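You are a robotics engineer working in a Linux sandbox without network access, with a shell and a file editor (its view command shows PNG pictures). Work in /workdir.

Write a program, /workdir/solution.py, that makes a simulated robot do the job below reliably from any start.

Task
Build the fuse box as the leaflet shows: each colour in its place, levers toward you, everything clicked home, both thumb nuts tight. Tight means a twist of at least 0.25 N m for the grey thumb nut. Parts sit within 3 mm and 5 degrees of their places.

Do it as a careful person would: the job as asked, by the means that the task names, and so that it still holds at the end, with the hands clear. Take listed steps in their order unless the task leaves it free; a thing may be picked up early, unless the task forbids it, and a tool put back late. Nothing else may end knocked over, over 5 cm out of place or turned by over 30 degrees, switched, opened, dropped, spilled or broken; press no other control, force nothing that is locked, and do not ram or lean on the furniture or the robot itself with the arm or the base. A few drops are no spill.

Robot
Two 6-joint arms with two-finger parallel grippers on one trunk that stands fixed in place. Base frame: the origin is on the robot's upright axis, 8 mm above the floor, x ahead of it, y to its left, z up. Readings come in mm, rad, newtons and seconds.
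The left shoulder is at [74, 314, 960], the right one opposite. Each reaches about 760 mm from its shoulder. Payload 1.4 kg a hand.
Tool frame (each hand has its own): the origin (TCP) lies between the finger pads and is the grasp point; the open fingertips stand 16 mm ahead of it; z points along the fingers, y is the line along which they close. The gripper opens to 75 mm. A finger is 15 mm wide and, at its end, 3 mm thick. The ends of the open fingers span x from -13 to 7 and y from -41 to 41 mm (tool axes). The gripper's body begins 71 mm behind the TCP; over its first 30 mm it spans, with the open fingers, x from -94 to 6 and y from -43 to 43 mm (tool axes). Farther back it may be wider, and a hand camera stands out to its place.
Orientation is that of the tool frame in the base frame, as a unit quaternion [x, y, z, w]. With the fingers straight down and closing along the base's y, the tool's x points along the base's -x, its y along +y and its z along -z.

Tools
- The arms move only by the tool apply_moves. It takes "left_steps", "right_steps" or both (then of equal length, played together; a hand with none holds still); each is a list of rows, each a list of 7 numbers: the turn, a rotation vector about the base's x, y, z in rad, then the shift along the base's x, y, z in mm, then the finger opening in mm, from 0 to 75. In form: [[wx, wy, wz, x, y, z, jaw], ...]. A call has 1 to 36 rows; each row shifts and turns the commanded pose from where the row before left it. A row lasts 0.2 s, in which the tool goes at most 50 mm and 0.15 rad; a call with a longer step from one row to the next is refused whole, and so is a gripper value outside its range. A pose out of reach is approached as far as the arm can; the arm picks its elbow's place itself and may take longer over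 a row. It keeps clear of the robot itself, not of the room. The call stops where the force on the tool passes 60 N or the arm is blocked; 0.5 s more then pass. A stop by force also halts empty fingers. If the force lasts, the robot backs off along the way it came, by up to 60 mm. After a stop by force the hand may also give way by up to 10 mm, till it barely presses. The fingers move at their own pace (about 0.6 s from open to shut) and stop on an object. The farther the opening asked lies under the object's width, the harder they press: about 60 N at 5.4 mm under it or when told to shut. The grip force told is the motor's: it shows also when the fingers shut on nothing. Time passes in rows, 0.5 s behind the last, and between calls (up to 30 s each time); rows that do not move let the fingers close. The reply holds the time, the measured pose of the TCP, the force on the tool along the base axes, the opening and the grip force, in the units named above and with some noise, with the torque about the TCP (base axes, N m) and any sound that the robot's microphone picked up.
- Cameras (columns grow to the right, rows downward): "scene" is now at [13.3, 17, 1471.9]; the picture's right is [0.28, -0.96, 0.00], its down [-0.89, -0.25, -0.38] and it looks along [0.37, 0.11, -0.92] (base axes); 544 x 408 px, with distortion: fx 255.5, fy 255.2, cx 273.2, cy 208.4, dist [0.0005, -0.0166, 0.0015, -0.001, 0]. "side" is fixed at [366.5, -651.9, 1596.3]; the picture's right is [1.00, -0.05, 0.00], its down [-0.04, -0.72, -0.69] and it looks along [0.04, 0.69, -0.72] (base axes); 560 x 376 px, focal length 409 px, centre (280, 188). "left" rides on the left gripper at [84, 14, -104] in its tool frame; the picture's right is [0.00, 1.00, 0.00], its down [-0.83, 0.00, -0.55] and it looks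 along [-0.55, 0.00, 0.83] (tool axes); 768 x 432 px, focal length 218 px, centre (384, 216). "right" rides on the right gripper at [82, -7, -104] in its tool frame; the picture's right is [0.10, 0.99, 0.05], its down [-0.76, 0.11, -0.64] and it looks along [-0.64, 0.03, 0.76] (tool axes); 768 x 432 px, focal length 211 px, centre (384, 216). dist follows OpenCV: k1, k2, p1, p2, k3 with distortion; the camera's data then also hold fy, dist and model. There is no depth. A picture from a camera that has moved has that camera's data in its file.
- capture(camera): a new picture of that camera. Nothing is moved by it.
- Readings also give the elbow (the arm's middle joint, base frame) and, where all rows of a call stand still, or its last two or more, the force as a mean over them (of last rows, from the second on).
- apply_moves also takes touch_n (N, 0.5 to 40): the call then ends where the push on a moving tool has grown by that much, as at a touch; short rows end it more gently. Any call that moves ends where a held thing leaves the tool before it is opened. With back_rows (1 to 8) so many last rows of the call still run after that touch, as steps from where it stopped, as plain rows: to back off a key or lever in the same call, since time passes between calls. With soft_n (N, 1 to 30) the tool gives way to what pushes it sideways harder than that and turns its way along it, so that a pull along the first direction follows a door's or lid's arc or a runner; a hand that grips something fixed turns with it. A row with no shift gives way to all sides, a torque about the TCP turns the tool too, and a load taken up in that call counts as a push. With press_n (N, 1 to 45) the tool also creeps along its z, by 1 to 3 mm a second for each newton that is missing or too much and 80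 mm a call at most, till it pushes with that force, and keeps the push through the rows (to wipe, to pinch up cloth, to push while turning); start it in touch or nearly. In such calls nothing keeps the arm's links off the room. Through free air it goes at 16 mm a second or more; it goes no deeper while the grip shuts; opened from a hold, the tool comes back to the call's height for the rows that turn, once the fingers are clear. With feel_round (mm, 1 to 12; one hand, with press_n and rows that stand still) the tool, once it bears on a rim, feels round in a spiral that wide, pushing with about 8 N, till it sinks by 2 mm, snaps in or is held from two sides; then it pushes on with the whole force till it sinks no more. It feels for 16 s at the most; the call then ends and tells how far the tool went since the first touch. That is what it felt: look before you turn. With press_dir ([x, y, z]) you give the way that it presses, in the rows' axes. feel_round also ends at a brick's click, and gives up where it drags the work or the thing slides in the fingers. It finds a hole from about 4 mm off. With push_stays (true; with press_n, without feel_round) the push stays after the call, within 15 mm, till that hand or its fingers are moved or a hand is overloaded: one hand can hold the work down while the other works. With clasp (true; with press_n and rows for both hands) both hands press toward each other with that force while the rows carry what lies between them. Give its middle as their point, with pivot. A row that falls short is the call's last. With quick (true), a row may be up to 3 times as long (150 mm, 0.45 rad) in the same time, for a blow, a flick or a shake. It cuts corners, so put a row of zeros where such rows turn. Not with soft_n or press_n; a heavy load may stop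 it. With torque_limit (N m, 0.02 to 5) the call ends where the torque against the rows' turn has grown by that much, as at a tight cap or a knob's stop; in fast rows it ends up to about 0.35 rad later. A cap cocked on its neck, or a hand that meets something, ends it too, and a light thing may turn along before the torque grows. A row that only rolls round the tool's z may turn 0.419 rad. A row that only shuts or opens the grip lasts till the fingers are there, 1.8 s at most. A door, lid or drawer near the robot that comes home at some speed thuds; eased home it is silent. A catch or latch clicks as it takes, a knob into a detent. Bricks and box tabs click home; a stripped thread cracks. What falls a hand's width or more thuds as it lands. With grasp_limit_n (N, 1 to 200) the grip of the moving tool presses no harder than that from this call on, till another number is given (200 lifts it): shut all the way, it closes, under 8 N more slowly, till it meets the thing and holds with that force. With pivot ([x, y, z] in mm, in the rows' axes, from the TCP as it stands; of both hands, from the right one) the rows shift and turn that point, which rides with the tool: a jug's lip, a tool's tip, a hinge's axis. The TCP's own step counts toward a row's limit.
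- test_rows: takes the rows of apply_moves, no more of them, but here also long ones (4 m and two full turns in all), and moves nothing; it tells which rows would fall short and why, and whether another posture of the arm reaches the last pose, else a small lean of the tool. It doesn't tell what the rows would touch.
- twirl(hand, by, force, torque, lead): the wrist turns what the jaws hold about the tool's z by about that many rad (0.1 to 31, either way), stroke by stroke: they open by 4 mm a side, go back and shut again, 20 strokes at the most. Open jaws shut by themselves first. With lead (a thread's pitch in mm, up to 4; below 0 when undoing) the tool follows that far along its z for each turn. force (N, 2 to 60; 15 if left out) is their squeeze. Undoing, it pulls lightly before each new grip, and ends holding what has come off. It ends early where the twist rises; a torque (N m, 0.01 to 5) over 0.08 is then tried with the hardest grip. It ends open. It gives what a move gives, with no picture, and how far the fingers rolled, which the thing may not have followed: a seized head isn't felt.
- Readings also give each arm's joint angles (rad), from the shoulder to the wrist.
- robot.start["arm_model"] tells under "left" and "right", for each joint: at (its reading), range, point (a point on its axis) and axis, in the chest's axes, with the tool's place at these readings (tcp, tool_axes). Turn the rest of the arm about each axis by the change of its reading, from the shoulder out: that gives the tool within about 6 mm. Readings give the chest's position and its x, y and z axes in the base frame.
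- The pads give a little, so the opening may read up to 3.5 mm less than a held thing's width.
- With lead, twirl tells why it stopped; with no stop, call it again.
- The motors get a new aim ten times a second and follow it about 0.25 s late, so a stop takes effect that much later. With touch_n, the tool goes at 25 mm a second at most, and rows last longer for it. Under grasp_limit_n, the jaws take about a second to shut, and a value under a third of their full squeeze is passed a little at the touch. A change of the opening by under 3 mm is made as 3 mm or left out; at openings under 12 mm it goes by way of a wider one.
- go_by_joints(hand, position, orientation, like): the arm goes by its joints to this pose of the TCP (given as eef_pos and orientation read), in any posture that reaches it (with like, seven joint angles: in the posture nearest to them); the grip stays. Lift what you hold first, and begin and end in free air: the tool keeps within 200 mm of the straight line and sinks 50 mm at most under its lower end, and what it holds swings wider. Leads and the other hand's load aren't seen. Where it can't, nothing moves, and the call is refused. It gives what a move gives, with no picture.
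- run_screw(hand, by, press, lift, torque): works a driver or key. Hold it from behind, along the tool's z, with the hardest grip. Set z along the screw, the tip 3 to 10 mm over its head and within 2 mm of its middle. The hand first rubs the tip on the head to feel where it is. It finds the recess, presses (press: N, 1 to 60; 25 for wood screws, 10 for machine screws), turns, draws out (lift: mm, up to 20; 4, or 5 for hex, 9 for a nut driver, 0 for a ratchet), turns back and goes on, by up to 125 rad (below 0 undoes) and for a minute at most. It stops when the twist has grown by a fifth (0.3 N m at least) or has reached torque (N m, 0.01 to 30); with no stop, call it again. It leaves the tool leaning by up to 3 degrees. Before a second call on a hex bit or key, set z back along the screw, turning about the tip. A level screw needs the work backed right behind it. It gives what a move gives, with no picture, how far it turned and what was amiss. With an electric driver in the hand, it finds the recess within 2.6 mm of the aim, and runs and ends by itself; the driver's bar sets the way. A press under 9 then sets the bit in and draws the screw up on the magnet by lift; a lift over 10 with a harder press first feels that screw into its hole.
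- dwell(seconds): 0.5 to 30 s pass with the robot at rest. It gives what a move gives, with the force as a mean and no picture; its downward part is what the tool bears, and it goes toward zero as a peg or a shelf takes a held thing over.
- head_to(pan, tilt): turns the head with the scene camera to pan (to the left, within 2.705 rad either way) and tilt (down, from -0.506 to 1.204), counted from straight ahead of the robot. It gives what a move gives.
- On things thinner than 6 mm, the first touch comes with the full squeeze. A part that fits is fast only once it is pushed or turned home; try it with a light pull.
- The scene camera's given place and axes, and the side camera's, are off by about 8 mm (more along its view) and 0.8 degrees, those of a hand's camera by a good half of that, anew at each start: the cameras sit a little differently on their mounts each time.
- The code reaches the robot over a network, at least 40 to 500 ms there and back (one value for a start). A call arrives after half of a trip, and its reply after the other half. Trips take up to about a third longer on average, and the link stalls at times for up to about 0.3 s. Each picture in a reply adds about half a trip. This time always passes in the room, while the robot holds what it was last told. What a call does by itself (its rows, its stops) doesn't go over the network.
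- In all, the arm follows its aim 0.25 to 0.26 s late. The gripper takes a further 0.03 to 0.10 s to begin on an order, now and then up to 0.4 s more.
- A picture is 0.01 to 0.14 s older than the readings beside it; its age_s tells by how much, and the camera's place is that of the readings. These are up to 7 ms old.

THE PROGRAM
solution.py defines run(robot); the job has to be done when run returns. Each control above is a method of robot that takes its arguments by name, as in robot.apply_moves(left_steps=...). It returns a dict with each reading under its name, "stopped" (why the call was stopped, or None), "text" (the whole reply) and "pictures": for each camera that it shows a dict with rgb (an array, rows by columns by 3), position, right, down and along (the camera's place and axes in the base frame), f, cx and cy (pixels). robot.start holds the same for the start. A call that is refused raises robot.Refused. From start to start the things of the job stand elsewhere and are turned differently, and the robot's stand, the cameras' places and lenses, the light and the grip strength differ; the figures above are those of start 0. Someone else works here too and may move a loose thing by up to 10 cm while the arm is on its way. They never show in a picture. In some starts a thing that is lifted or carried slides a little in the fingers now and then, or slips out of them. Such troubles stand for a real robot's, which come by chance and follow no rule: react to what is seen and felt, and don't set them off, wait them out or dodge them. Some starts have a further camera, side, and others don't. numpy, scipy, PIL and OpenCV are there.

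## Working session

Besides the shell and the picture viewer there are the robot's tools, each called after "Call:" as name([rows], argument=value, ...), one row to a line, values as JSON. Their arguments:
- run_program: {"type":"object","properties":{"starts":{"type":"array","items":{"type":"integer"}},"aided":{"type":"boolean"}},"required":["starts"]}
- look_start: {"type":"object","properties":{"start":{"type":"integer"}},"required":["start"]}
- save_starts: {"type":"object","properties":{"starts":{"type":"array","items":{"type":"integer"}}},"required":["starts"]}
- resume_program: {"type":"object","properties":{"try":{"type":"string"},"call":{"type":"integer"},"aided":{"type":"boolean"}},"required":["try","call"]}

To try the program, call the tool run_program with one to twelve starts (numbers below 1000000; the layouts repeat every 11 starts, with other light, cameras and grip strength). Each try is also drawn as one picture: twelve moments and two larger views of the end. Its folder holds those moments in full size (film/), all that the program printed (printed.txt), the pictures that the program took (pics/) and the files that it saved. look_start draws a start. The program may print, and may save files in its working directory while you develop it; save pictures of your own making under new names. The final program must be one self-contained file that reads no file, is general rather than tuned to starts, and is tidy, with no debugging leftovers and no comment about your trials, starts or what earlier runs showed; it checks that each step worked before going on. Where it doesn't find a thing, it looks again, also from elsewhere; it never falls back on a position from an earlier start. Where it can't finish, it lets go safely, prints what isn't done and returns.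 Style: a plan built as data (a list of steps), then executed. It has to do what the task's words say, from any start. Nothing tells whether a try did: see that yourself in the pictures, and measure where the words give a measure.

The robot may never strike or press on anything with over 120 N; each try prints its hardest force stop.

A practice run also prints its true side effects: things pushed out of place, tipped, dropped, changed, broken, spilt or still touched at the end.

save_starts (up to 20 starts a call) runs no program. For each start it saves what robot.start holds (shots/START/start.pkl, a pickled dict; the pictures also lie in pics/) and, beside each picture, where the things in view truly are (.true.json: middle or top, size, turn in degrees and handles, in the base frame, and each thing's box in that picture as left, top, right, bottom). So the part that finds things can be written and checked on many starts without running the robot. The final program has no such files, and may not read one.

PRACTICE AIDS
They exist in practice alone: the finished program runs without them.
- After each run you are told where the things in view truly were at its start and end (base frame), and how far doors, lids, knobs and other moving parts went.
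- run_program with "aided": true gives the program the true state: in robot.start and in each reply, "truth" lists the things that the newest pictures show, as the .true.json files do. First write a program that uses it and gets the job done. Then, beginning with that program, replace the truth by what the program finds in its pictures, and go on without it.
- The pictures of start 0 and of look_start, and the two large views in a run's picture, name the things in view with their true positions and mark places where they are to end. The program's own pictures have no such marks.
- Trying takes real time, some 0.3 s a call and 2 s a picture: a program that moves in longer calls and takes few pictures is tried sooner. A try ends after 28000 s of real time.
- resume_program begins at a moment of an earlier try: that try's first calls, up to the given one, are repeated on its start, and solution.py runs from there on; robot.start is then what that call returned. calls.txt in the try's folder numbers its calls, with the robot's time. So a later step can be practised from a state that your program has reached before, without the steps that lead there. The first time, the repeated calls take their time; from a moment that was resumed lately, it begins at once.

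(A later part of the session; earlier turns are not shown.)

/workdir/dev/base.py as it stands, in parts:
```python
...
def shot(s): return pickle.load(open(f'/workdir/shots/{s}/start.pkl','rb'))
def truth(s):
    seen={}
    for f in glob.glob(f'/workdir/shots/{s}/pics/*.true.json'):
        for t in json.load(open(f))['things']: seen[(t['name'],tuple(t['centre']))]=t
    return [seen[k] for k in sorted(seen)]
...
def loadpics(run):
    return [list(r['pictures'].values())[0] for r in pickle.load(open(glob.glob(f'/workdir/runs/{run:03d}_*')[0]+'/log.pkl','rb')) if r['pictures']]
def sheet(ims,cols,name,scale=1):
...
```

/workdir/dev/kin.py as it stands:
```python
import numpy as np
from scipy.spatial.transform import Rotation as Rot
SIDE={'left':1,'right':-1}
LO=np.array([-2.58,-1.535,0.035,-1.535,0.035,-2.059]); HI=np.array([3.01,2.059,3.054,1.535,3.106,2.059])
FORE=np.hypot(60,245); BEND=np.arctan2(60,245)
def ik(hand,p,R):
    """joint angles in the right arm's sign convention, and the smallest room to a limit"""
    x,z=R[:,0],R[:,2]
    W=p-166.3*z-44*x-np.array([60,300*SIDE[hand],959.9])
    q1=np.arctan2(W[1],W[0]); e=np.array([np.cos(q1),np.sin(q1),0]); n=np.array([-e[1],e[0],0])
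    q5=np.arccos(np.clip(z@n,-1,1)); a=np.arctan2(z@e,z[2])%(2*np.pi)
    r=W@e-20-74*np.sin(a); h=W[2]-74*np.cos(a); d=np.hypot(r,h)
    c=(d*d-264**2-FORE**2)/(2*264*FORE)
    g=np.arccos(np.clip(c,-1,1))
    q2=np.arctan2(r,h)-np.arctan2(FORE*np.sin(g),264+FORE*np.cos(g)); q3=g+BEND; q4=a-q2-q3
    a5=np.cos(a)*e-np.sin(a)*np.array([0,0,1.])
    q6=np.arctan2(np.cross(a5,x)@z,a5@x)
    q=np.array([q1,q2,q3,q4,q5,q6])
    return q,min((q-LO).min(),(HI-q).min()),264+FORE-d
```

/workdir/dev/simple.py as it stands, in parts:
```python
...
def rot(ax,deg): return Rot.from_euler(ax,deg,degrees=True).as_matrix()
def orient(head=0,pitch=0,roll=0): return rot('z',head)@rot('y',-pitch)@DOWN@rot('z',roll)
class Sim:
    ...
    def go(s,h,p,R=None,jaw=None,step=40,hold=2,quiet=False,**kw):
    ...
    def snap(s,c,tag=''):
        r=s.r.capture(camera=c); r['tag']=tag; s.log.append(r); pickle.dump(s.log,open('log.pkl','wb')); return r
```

View /workdir/v/a.png

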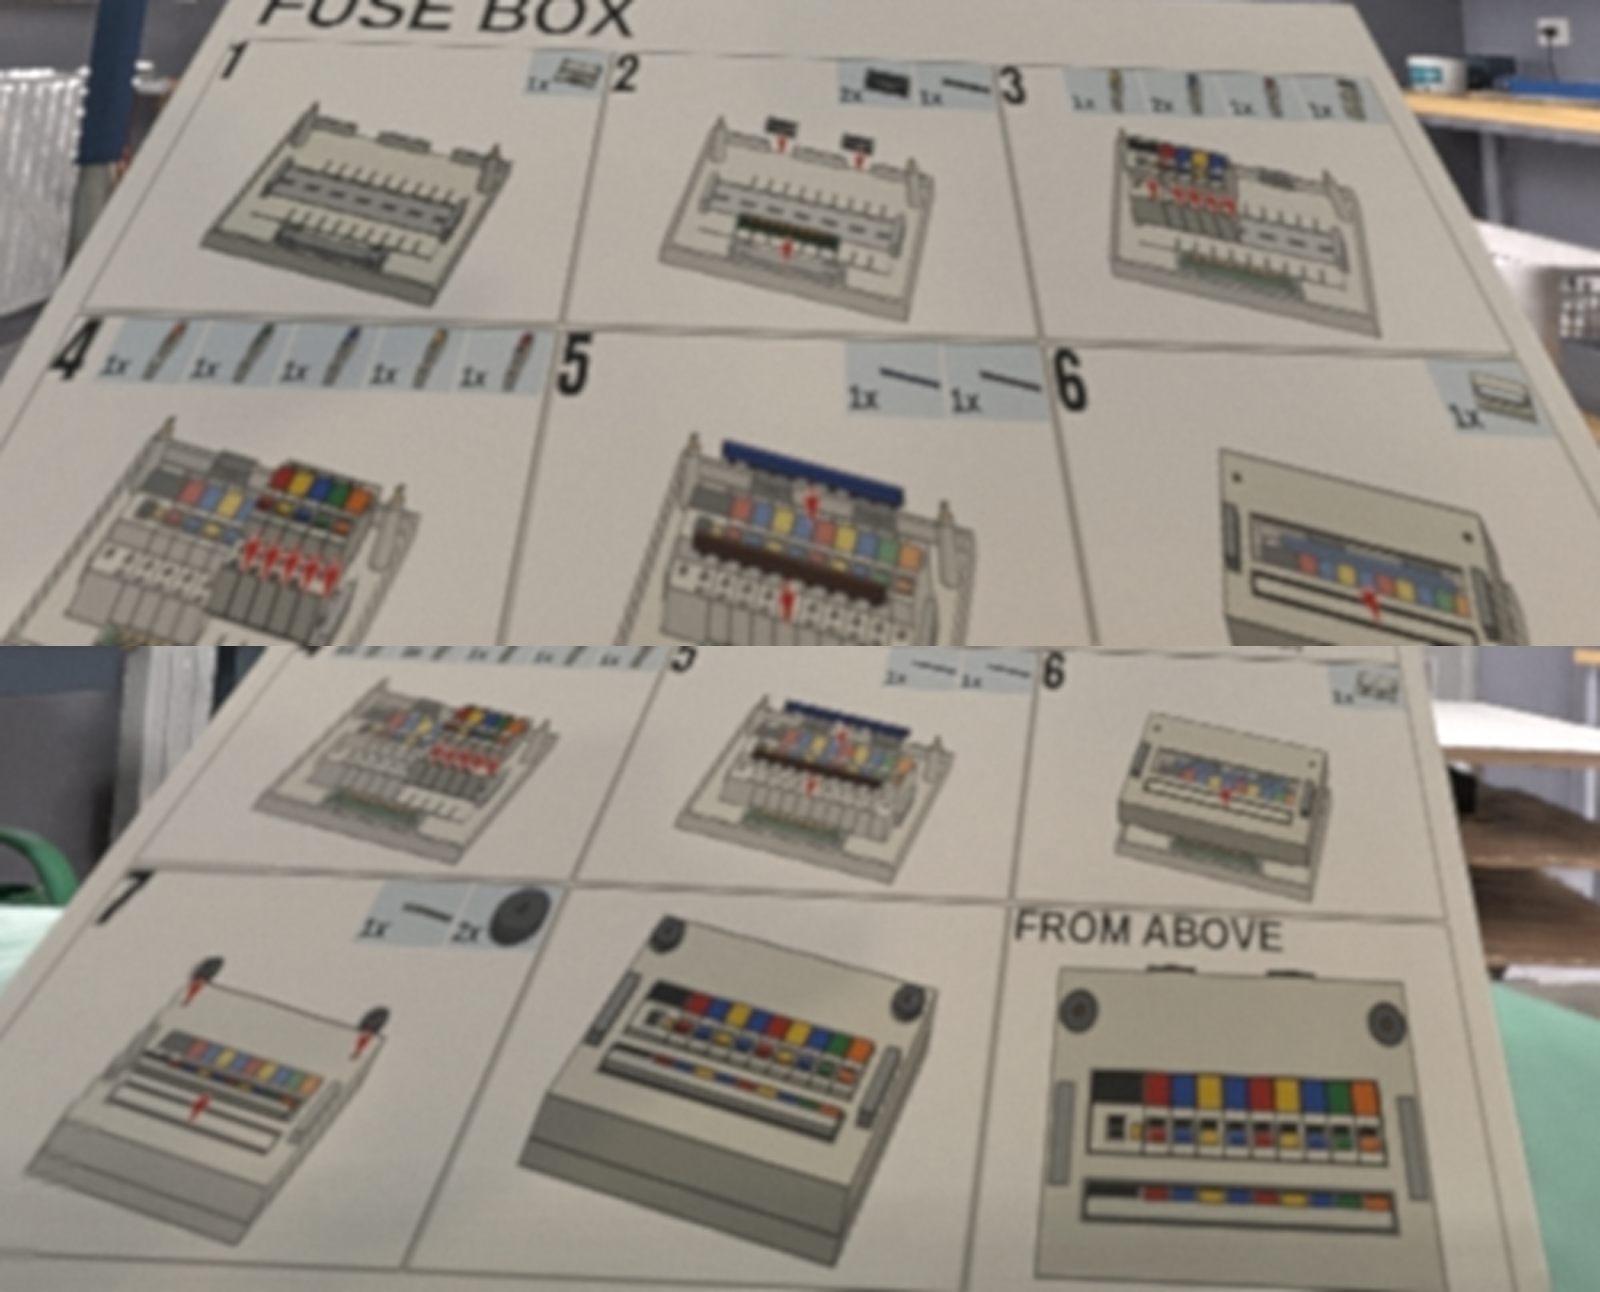

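View /workdir/v/b.png

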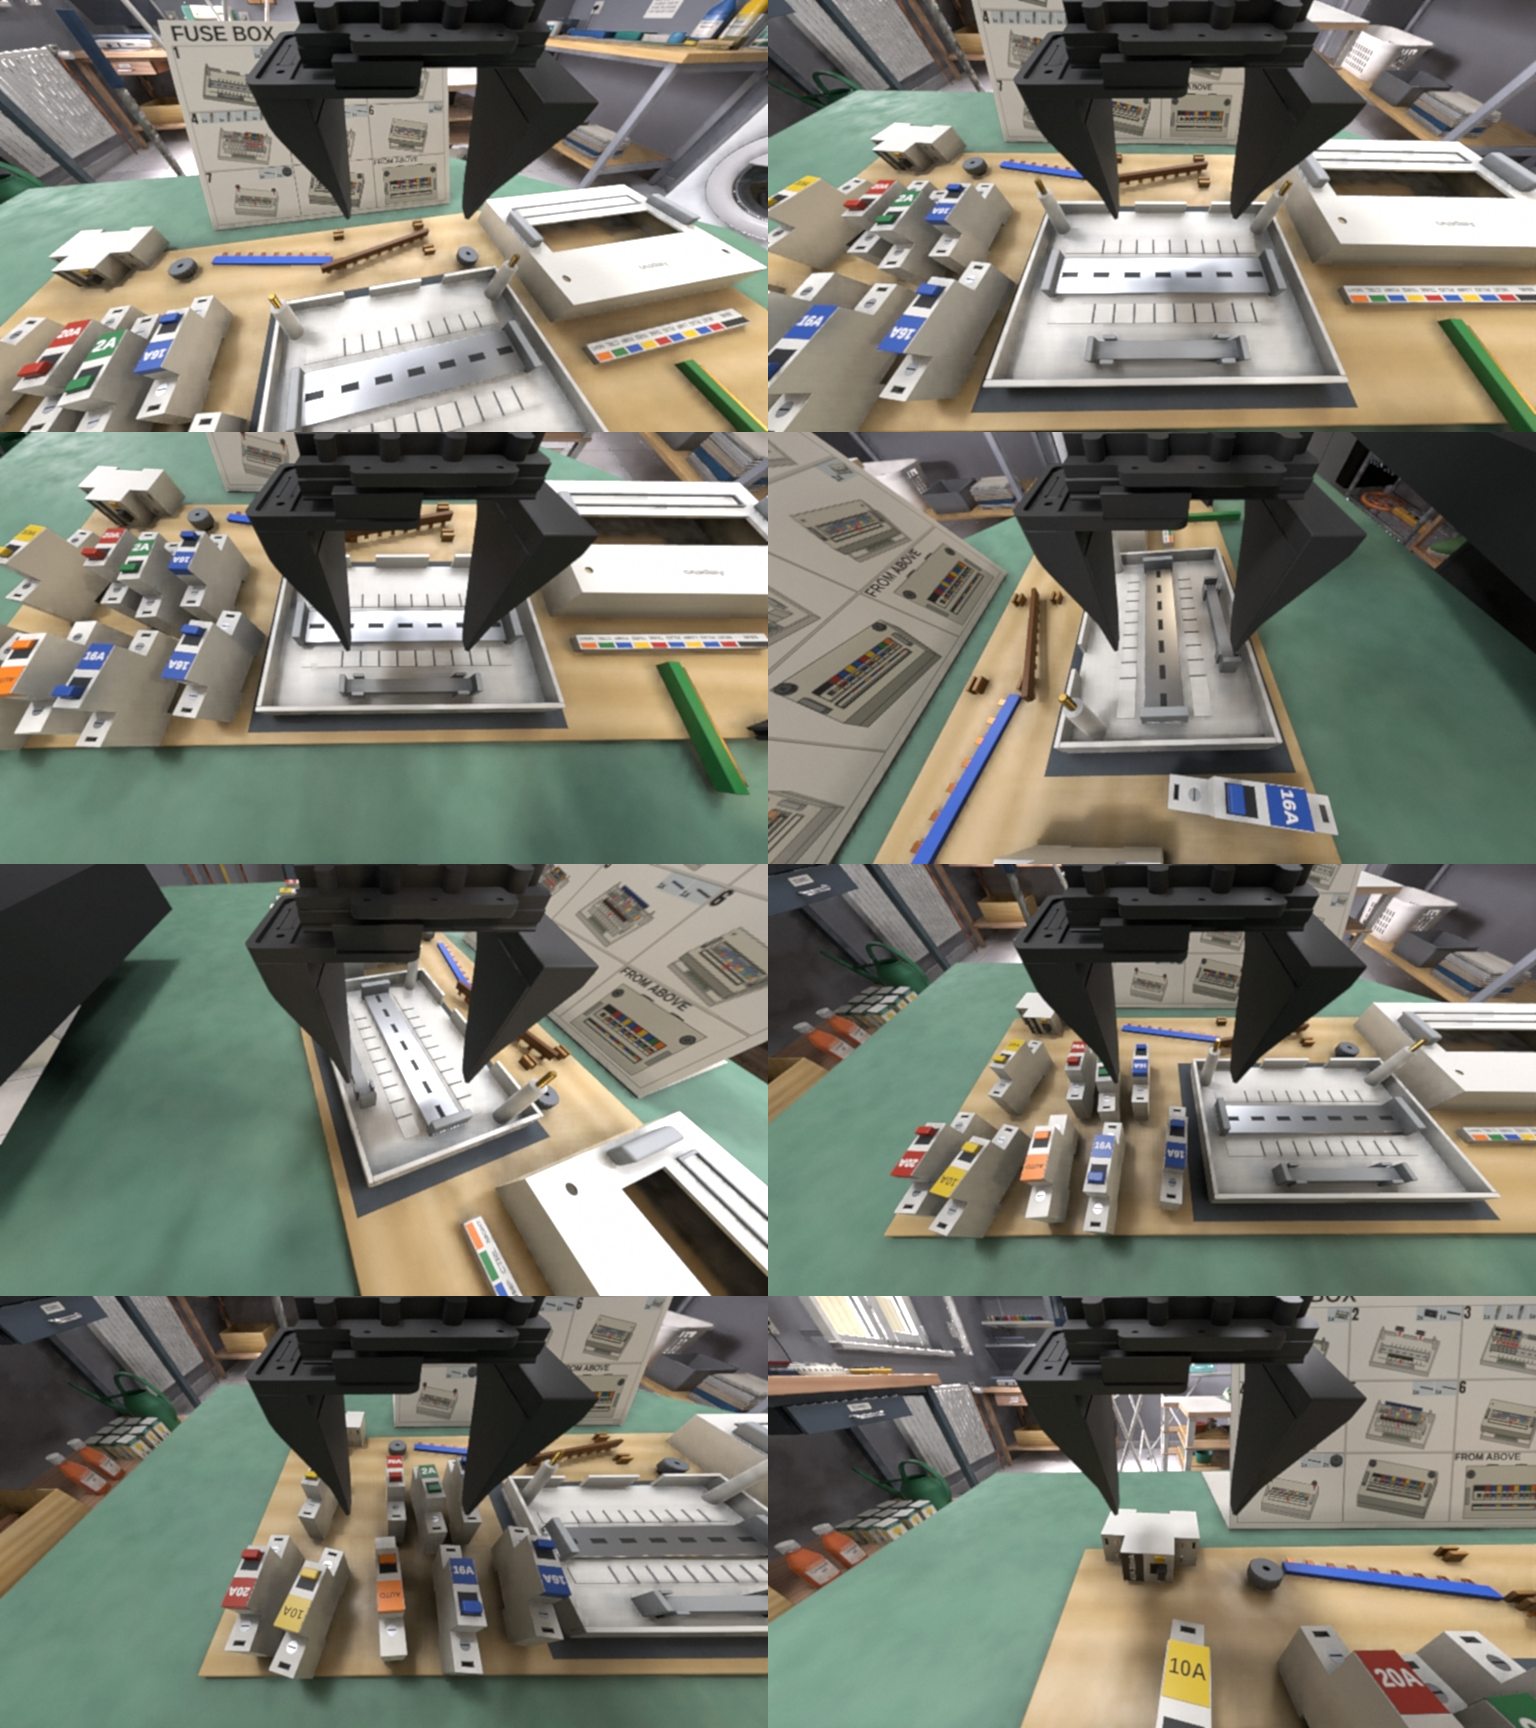

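View /workdir/v/c.png

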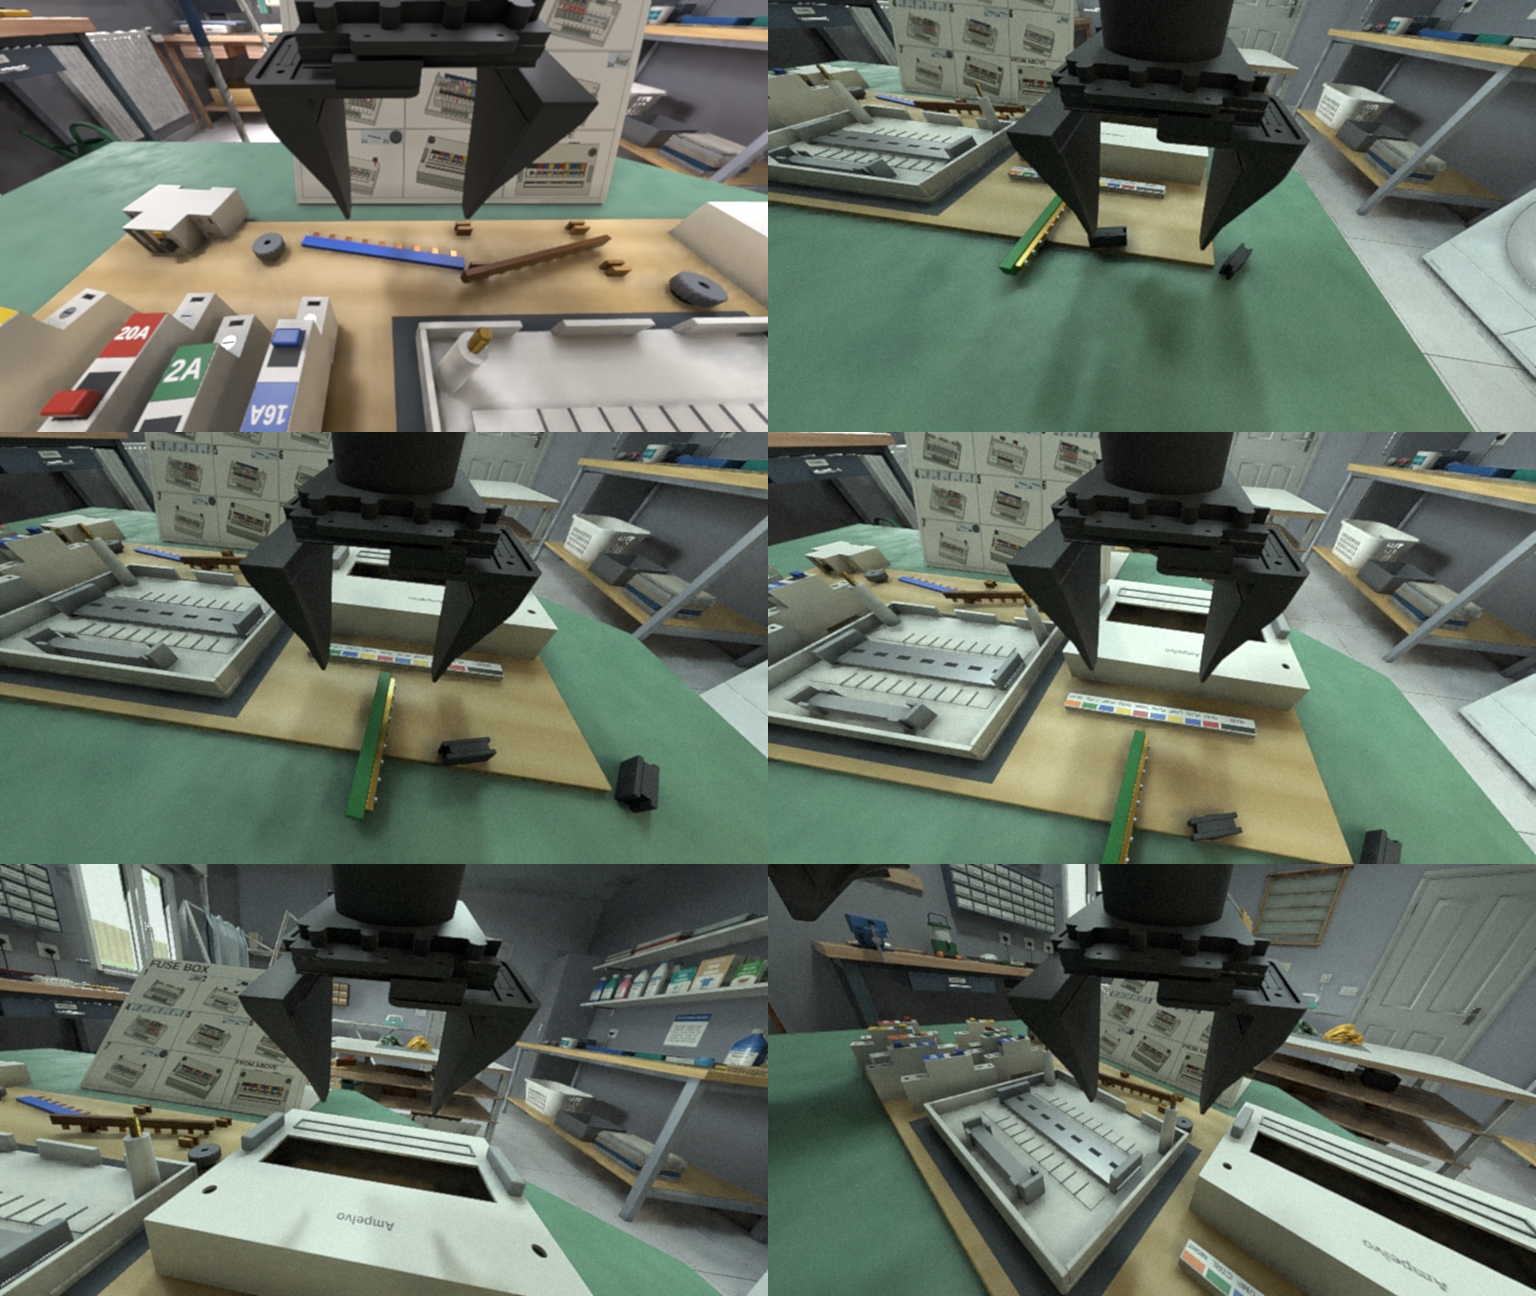

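Call:
save_starts(starts=[11,22,33,44,12,23,34,14,25,16,27,19,30,1001,5000,77777])

```text
shots/11: start.pkl, pics/000_scene.true.json, pics/000_right.true.json, pics/000_left.true.json, pics/000_side.true.json
shots/22: start.pkl, pics/000_scene.true.json, pics/000_right.true.json, pics/000_left.true.json, pics/000_side.true.json
shots/33: start.pkl, pics/000_scene.true.json, pics/000_right.true.json, pics/000_left.true.json, pics/000_side.true.json
shots/44: start.pkl, pics/000_scene.true.json, pics/000_right.true.json, pics/000_left.true.json, pics/000_side.true.json
shots/12: start.pkl, pics/000_scene.true.json, pics/000_right.true.json, pics/000_left.true.json, pics/000_side.true.json
shots/23: start.pkl, pics/000_scene.true.json, pics/000_right.true.json, pics/000_left.true.json, pics/000_side.true.json
shots/34: start.pkl, pics/000_scene.true.json, pics/000_right.true.json, pics/000_left.true.json, pics/000_side.true.json
shots/14: start.pkl, pics/000_scene.true.json, pics/000_right.true.json, pics/000_left.true.json, pics/000_side.true.json
shots/25: start.pkl, pics/000_scene.true.json, pics/000_right.true.json, pics/000_left.true.json, pics/000_side.true.json
shots/16: start.pkl, pics/000_scene.true.json, pics/000_right.true.json, pics/000_left.true.json, pics/000_side.true.json
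shots/27: start.pkl, pics/000_scene.true.json, pics/000_right.true.json, pics/000_left.true.json, pics/000_side.true.json
shots/19: start.pkl, pics/000_scene.true.json, pics/000_right.true.json, pics/000_left.true.json, pics/000_side.true.json
shots/30: start.pkl, pics/000_scene.true.json, pics/000_right.true.json, pics/000_left.true.json, pics/000_side.true.json
shots/1001: start.pkl, pics/000_scene.true.json, pics/000_right.true.json, pics/000_left.true.json, pics/000_side.true.json
shots/5000: start.pkl, pics/000_scene.true.json, pics/000_right.true.json, pics/000_left.true.json, pics/000_side.true.json
shots/77777: start.pkl, pics/000_scene.true.json, pics/000_right.true.json, pics/000_left.true.json, pics/000_side.true.json
```

```bash
cd /workdir; cat > /tmp/a.py <<'EOF'
import sys; sys.path.insert(0,'/workdir/dev')
from base import *
ims=[]
for s in [0,11,22,33,44,1001,3,14,25,5,16,27]:
    d=shot(s); p=d['pictures']['scene']; T=truth(s)
    print(s,list(d['pictures']),[(t['name'][:5],[int(x) for x in t['centre']],int(t['yaw']),t['tilt']) for t in T if t['name'][:4] in('fuse','resi','blue','gree','nigh')],[t['size'][0] for t in T if t['name'][:4]=='fuse'])
    c=np.mean([t['centre'] for t in T],0)-p['position']
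    u=int(p['cx']+p['f']*(c@p['right'])/(c@p['along']))+30;v=int(p['cy']+p['f']*(c@p['down'])/(c@p['along']))
    ims.append(p['rgb'][max(0,v-110):v+70,max(0,u-160):u+160])
sheet(ims,3,'a',1.9)
EOF
python3 /tmp/a.py
```

```text
0 ['scene', 'right', 'left', 'side'] [('blue ', [587, 359, 744], 92, 90), ('fuse ', [619, -78, 770], 101, 0), ('green', [427, -87, 747], 10, 90), ('night', [352, 430, 775], 106, 0), ('resid', [570, 560, 758], 60, 90)] [248.0]
11 ['scene', 'right', 'left', 'side'] [('blue ', [587, 359, 744], 92, 90), ('fuse ', [619, -78, 770], 101, 0), ('green', [427, -87, 747], 10, 90), ('night', [352, 430, 775], 106, 0), ('resid', [570, 560, 758], 60, 90)] [248.0]
22 ['scene', 'right', 'left', 'side'] [('blue ', [588, 359, 744], 92, 90), ('fuse ', [619, -77, 770], 101, 0), ('green', [427, -87, 747], 10, 90), ('night', [352, 430, 775], 106, 0), ('resid', [570, 560, 758], 60, 90)] [248.0]
33 ['scene', 'right', 'left', 'side'] [('blue ', [588, 359, 744], 92, 90), ('fuse ', [619, -78, 770], 101, 0), ('green', [427, -87, 747], 10, 90), ('night', [352, 430, 775], 106, 0), ('resid', [570, 560, 758], 60, 90)] [248.0]
44 ['scene', 'right', 'left', 'side'] [('blue ', [588, 359, 744], 92, 90), ('fuse ', [619, -78, 770], 101, 0), ('green', [427, -87, 747], 10, 90), ('night', [352, 430, 775], 106, 0), ('resid', [570, 560, 758], 60, 90)] [248.0]
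1001 ['scene', 'right', 'left', 'side'] [('blue ', [588, 359, 744], 92, 90), ('fuse ', [619, -78, 770], 101, 0), ('green', [427, -87, 747], 10, 90), ('night', [352, 430, 775], 106, 0), ('resid', [570, 560, 758], 60, 90)] [248.0]
3 ['scene', 'right', 'left', 'side'] [('blue ', [657, -143, 746], 80, 90), ('fuse ', [555, -375, 771], 79, 0), ('green', [374, -330, 749], 168, 90), ('night', [616, 221, 775], 98, 0), ('resid', [740, 267, 760], 111, 90)] [240.0]
14 ['scene', 'right', 'left', 'side'] [('blue ', [657, -143, 746], 80, 90), ('fuse ', [555, -375, 771], 79, 0), ('green', [374, -330, 749], 168, 90), ('night', [616, 221, 775], 98, 0), ('resid', [740, 267, 760], 111, 90)] [240.0]
25 ['scene', 'right', 'left', 'side'] [('blue ', [657, -143, 746], 80, 90), ('fuse ', [555, -375, 771], 79, 0), ('green', [374, -330, 749], 168, 90), ('night', [616, 221, 775], 98, 0), ('resid', [740, 267, 760], 111, 90)] [240.0]
5 ['scene', 'right', 'left', 'side'] [('blue ', [691, -146, 739], -100, 90), ('fuse ', [534, -397, 773], 79, 0), ('green', [364, -316, 752], -68, 0), ('night', [548, 78, 777], 72, 0), ('resid', [650, 247, 761], 60, 90)] [237.0]
16 ['scene', 'right', 'left', 'side'] [('blue ', [678, -143, 746], -104, 180), ('fuse ', [534, -397, 773], 79, 0), ('green', [364, -316, 752], -67, 0), ('night', [548, 78, 777], 72, 0), ('resid', [649, 247, 761], 60, 90)] [237.0]
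27 ['scene', 'right', 'left', 'side'] [('blue ', [693, -148, 739], -98, 90), ('fuse ', [534, -397, 773], 79, 0), ('green', [364, -316, 752], -68, 0), ('night', [548, 78, 777], 72, 0), ('resid', [650, 247, 761], 60, 90)] [237.0]
```

View /workdir/v/a.png

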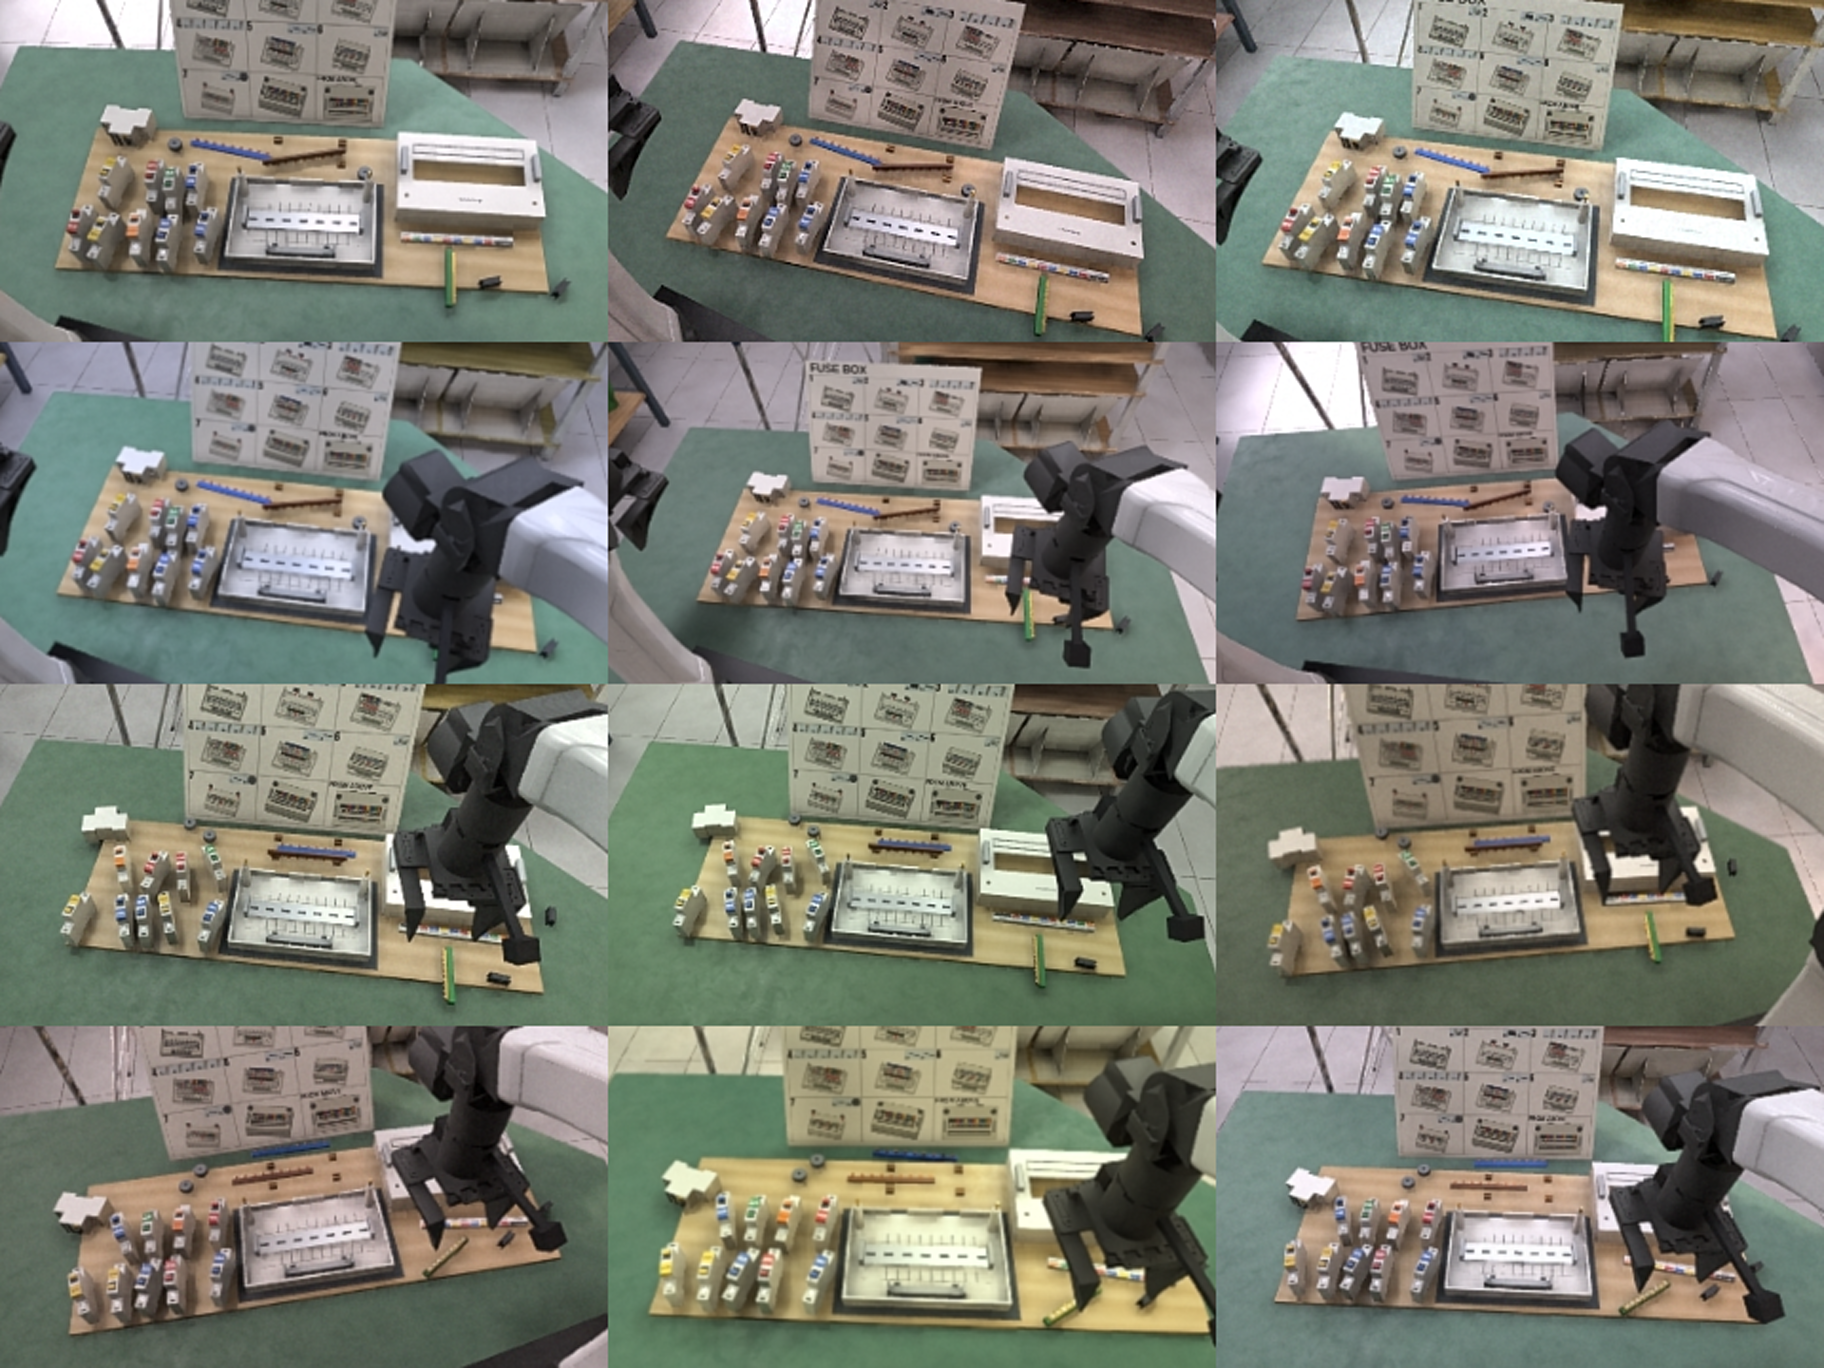

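```bash
cd /workdir; cat > /tmp/e.py <<'EOF'
def run(robot):
    s=Sim(robot)
    C=np.array([466,180,741.]); B=rot('z',11.5)
    def view(h,cam,head,pitch,roll,tag=''):
        R=orient(head+11.5,pitch,roll); p=C+B@np.array(cam,float)-R@np.array([84,0,-104.])
        if s.go(h,p,R,quiet=True) is not None: s.snap(h,tag)
    s.go('left',[400,350,930],orient(0,0))
    view('left',(-100,40,190),0,0,0)
    view('left',(-60,0,175),0,0,0)
    view('left',(-20,60,165),0,0,0)
    view('left',(-20,-40,165),0,0,0)
    view('left',(-90,-40,145),0,0,0)
    view('left',(-90,40,145),0,0,0)
    view('left',(-120,0,110),0,25,0)
    view('left',(-40,0,110),0,25,0)
    view('left',(10,0,100),0,30,0)
    view('left',(-40,0,190),0,0,0)
    view('left',(0,60,150),0,0,90)
    view('left',(0,-10,150),0,0,90)
    view('left',(-50,20,150),0,0,90)
    view('left',(-50,20,190),0,0,0)
    view('left',(0,-30,150),0,0,-60)
    view('left',(0,0,200),0,0,0)
    view('left',(-60,200,200),0,0,0)
    view('left',(-20,220,200),0,0,0)
    view('left',(-60,130,200),0,0,-70)
    view('left',(50,150,200),0,20,-70)
    view('left',(50,300,200),0,20,-70)
    view('left',(50,350,160),0,20,0)
    view('left',(90,350,130),0,30,0)
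    view('left',(90,200,130),0,30,0)
    view('left',(90,100,130),0,30,0)
    view('left',(90,0,130),0,30,0)
    s.go('left',[400,350,930],orient(0,0))
    s.go('left',[300,480,950],orient(0,0))
    s.go('right',[400,-200,900],orient(0,0))
    view('right',(-110,-260,150),0,0,0)
    view('right',(-110,-360,140),0,0,0)
    view('right',(-110,-430,130),0,0,0)
    view('right',(-100,-320,140),0,0,-80)
    view('right',(-100,-400,140),0,0,-80)
    view('right',(-100,-200,140),0,0,60)
    view('right',(-130,-330,100),0,25,0)
    view('right',(-130,-430,100),0,25,0)
    view('right',(-130,-260,100),0,25,0)
    view('right',(-70,-280,220),0,10,0)
    view('right',(0,-280,220),0,20,0)
    view('right',(40,-280,200),0,25,0)
    view('right',(40,-200,200),0,25,0)
    view('right',(40,-350,200),0,25,0)
    view('right',(40,-350,220),0,20,-70)
    view('right',(-60,-150,220),20,10,0)
    view('right',(-60,-80,200),30,15,0)
    view('right',(-120,0,200),30,15,30)
    # grippers
    s.go('right',[330,-120,930],orient(0,0))
    for j in (75,50,25,0):
        s.go('right',[330,-120,930],jaw=j,hold=5); s.snap('right','jaw')
        s.go('left',[300,480,950],jaw=j,hold=5); s.snap('left','jaw')
    s.go('right',[400,-70,880],orient(0,0),jaw=75)
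    s.go('left',[380,250,930],orient(-20,20),jaw=75)
    for p,o in [((430,90,900),(-70,55,0)),((400,60,900),(-70,55,0)),((380,80,950),(-70,55,0)),((380,80,880),(-70,45,0))]:
        s.go('left',p,orient(*o)); s.snap('left','other')
    for roll in (-45,-90,45,90):
        R=orient(0,0,roll); s.go('right',np.array([420,-110,880])+R@[44,0,0],R); s.snap('left','other')
EOF
cat dev/kin.py dev/simple.py /tmp/e.py > solution.py
```

```text
(no output)
```

Call:
run_program(starts=[0])

```text
start 0: the program ran to its end; ended at 123 s after 101 calls; force stops 0; side effects: none; picture: runs/006_start0/film.png
truly, at the start (base frame, mm): cable grommet middle [435.0, -151.0, 750.0], turned 117.0 degrees; cable grommet middle [461.0, -268.0, 741.0], turned -26.0 degrees; brown comb busbar middle [597.0, 217.0, 753.0], turned 118.0 degrees; blue comb busbar middle [587.0, 359.0, 744.0], turned 92.0 degrees; fuse box cover middle [619.0, -78.0, 770.0], turned 101.0 degrees; green earth bar middle [427.0, -87.0, 747.0], turned 10.0 degrees; residual current switch middle [570.0, 560.0, 758.0], turned 60.0 degrees; twenty amp breaker middle [334.0, 525.0, 776.0], turned 100.0 degrees; sixteen amp breaker middle [385.0, 324.0, 776.0], turned 95.0 degrees; ten amp breaker middle [444.0, 520.0, 776.0], turned -90.0 degrees; sixteen amp breaker middle [354.0, 379.0, 776.0], turned -81.0 degrees; twenty amp breaker middle [457.0, 445.0, 776.0], turned -77.0 degrees; ten amp breaker middle [330.0, 482.0, 776.0], turned 88.0 degrees; sixteen amp breaker middle [469.0, 375.0, 776.0], turned 102.0 degrees; two amp breaker middle [450.0, 409.0, 775.0], turned -73.0 degrees; night rate contactor middle [352.0, 430.0, 775.0], turned 106.0 degrees
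truly, at the end (base frame, mm): cable grommet middle [434.0, -151.0, 750.0], turned 117.0 degrees; cable grommet middle [461.0, -268.0, 741.0], turned -26.0 degrees; brown comb busbar middle [597.0, 217.0, 753.0], turned 118.0 degrees; blue comb busbar middle [587.0, 359.0, 744.0], turned 92.0 degrees; fuse box cover middle [619.0, -77.0, 770.0], turned 102.0 degrees; green earth bar middle [371.0, -43.0, 744.0], turned 6.0 degrees; residual current switch middle [570.0, 560.0, 758.0], turned 9.0 degrees; twenty amp breaker middle [334.0, 526.0, 776.0], turned 100.0 degrees; sixteen amp breaker middle [381.0, 328.0, 776.0], turned 102.0 degrees; ten amp breaker middle [444.0, 520.0, 776.0], turned -90.0 degrees; sixteen amp breaker middle [354.0, 379.0, 776.0], turned -81.0 degrees; twenty amp breaker middle [457.0, 445.0, 776.0], turned -77.0 degrees; ten amp breaker middle [330.0, 483.0, 776.0], turned 88.0 degrees; sixteen amp breaker middle [469.0, 375.0, 776.0], turned 102.0 degrees; two amp breaker middle [450.0, 410.0, 775.0], turned -73.0 degrees; night rate contactor middle [352.0, 430.0, 775.0], turned 106.0 degrees
  73.70832784 873.16644061] (array([0.67598143, 1.30403769, 0.24017101, 1.4242114 , 1.59265481,
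       0.12430525]), np.float64(0.11078859868622293), np.float64(-81.52188348658387))
UNREACHABLE right [504.08232551 161.24332381 862.28451385] (array([0.8044191 , 1.33250512, 0.24017101, 1.30791903, 1.59150898,
       0.07738894]), np.float64(0.2051710078601731), np.float64(-101.86857067091591))
UNREACHABLE right [449.02600232 189.01613894 859.37179898] (array([0.86532716, 1.3300351 , 0.24017101, 1.31207036, 1.60718101,
       0.65986959]), np.float64(0.2051710078601731), np.float64(-77.16834602177119))
right [ 330. -120.  930.] err [ 2.2 -3.9  0.2] [ 0.  -0.3  0.1] F [3.3, 0.8, -0.3] w 74.9 0.1 None []
right [ 330. -120.  930.] err [ 2.2 -3.9  0.2] [ 0.  -0.3  0.1] F [2.8, 0.0, 0.6] w 74.9 0.0 None []
left [300. 480. 950.] err [-0.1 -1.9 -0.7] [0.5 0.  0.1] F [-0.8, -0.7, -1.5] w 74.9 0.1 None []
right [ 330. -120.  930.] err [ 2.2 -4.2  0.8] [-0.2  0.   0.1] F [-3.1, -1.9, -0.7] w 50.0 0.0 None []
left [300. 480. 950.] err [ 0.1 -2.2 -0.8] [ 0.2 -0.1  0.2] F [-1.8, -1.3, -1.5] w 50.0 0.0 None []
right [ 330. -120.  930.] err [ 1.9 -3.8  0.9] [-0.2 -0.1  0.1] F [-2.9, -2.1, -0.8] w 24.8 0.0 None []
left [300. 480. 950.] err [ 0.3 -3.  -0.9] [ 0.2  0.  -0.2] F [1.4, 2.3, 0.8] w 24.8 0.0 None []
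right [ 330. -120.  930.] err [ 2.  -4.   0.9] [-0.2 -0.1  0.1] F [-0.4, 0.0, 0.0] w 0.0 45.6 None []
left [300. 480. 950.] err [ 0.1 -2.8 -0.5] [ 0.2  0.  -0.1] F [1.4, 1.1, 0.2] w 0.0 46.0 None []
right [400. -70. 880.] err [-1.4 -5.1  1.7] [-0.3  0.1  0.1] F [-4.6, -2.6, -0.3] w 74.5 0.1 None []
left [380. 250. 930.] err [-0.5 -0.9  0.2] [-0.2  0.  -0.1] F [-2.0, 0.7, -0.6] w 74.9 0.0 None []
left [430.  90. 900.] err [ 1.  -0.1  0.9] [ 0.  -0.2  0.2] F [1.2, -0.7, 0.1] w 74.9 0.0 None []
left [400.  60. 900.] err [2.3 0.6 0.6] [-0.1  0.1 -0.1] F [2.9, -2.0, 1.1] w 74.9 0.0 None []
left [380.  80. 950.] err [1.9 1.4 0.7] [-0.   0.   0.3] F [1.0, -0.5, 0.1] w 74.9 0.0 None []
left [380.  80. 880.] err [1.3 0.7 0.8] [-0.1 -0.   0. ] F [-0.8, 0.3, 1.2] w 74.9 0.1 None []
right [ 388.9 -141.1  880. ] err [-1.6 -0.1  0.5] [-0.2  0.3  0. ] F [0.7, 1.0, -0.8] w 74.5 0.0 None []
right [ 420. -154.  880.] err [-2.6 -0.6  0.2] [ 0.   0.  -0.2] F [-2.1, -0.7, -0.1] w 74.5 0.0 None []
right [388.9 -78.9 880. ] err [-0.4  0.4 -0.5] [ 0.2  0.2 -0.2] F [0.1, 0.0, -1.1] w 74.5 0.1 None []
right [420. -66. 880.] err [-0.9  0.7  0.9] [0.1 0.2 0.3] F [1.8, 0.2, 1.4] w 74.5 0.0 None []
```

```bash
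cd /workdir; cat > /tmp/a.py <<'EOF'
import sys; sys.path.insert(0,'/workdir/dev')
from base import *
P=loadpics(6); print(len(P))
ims=[]
for i,p in enumerate(P):
    im=np.ascontiguousarray(p['rgb'][::-1,::-1]); cv2.putText(im,str(i),(10,40),0,1.5,(255,0,0),3); ims.append(im)
sheet(ims,6,'a',0.42)
EOF
python3 /tmp/a.py
```

```text
47
```

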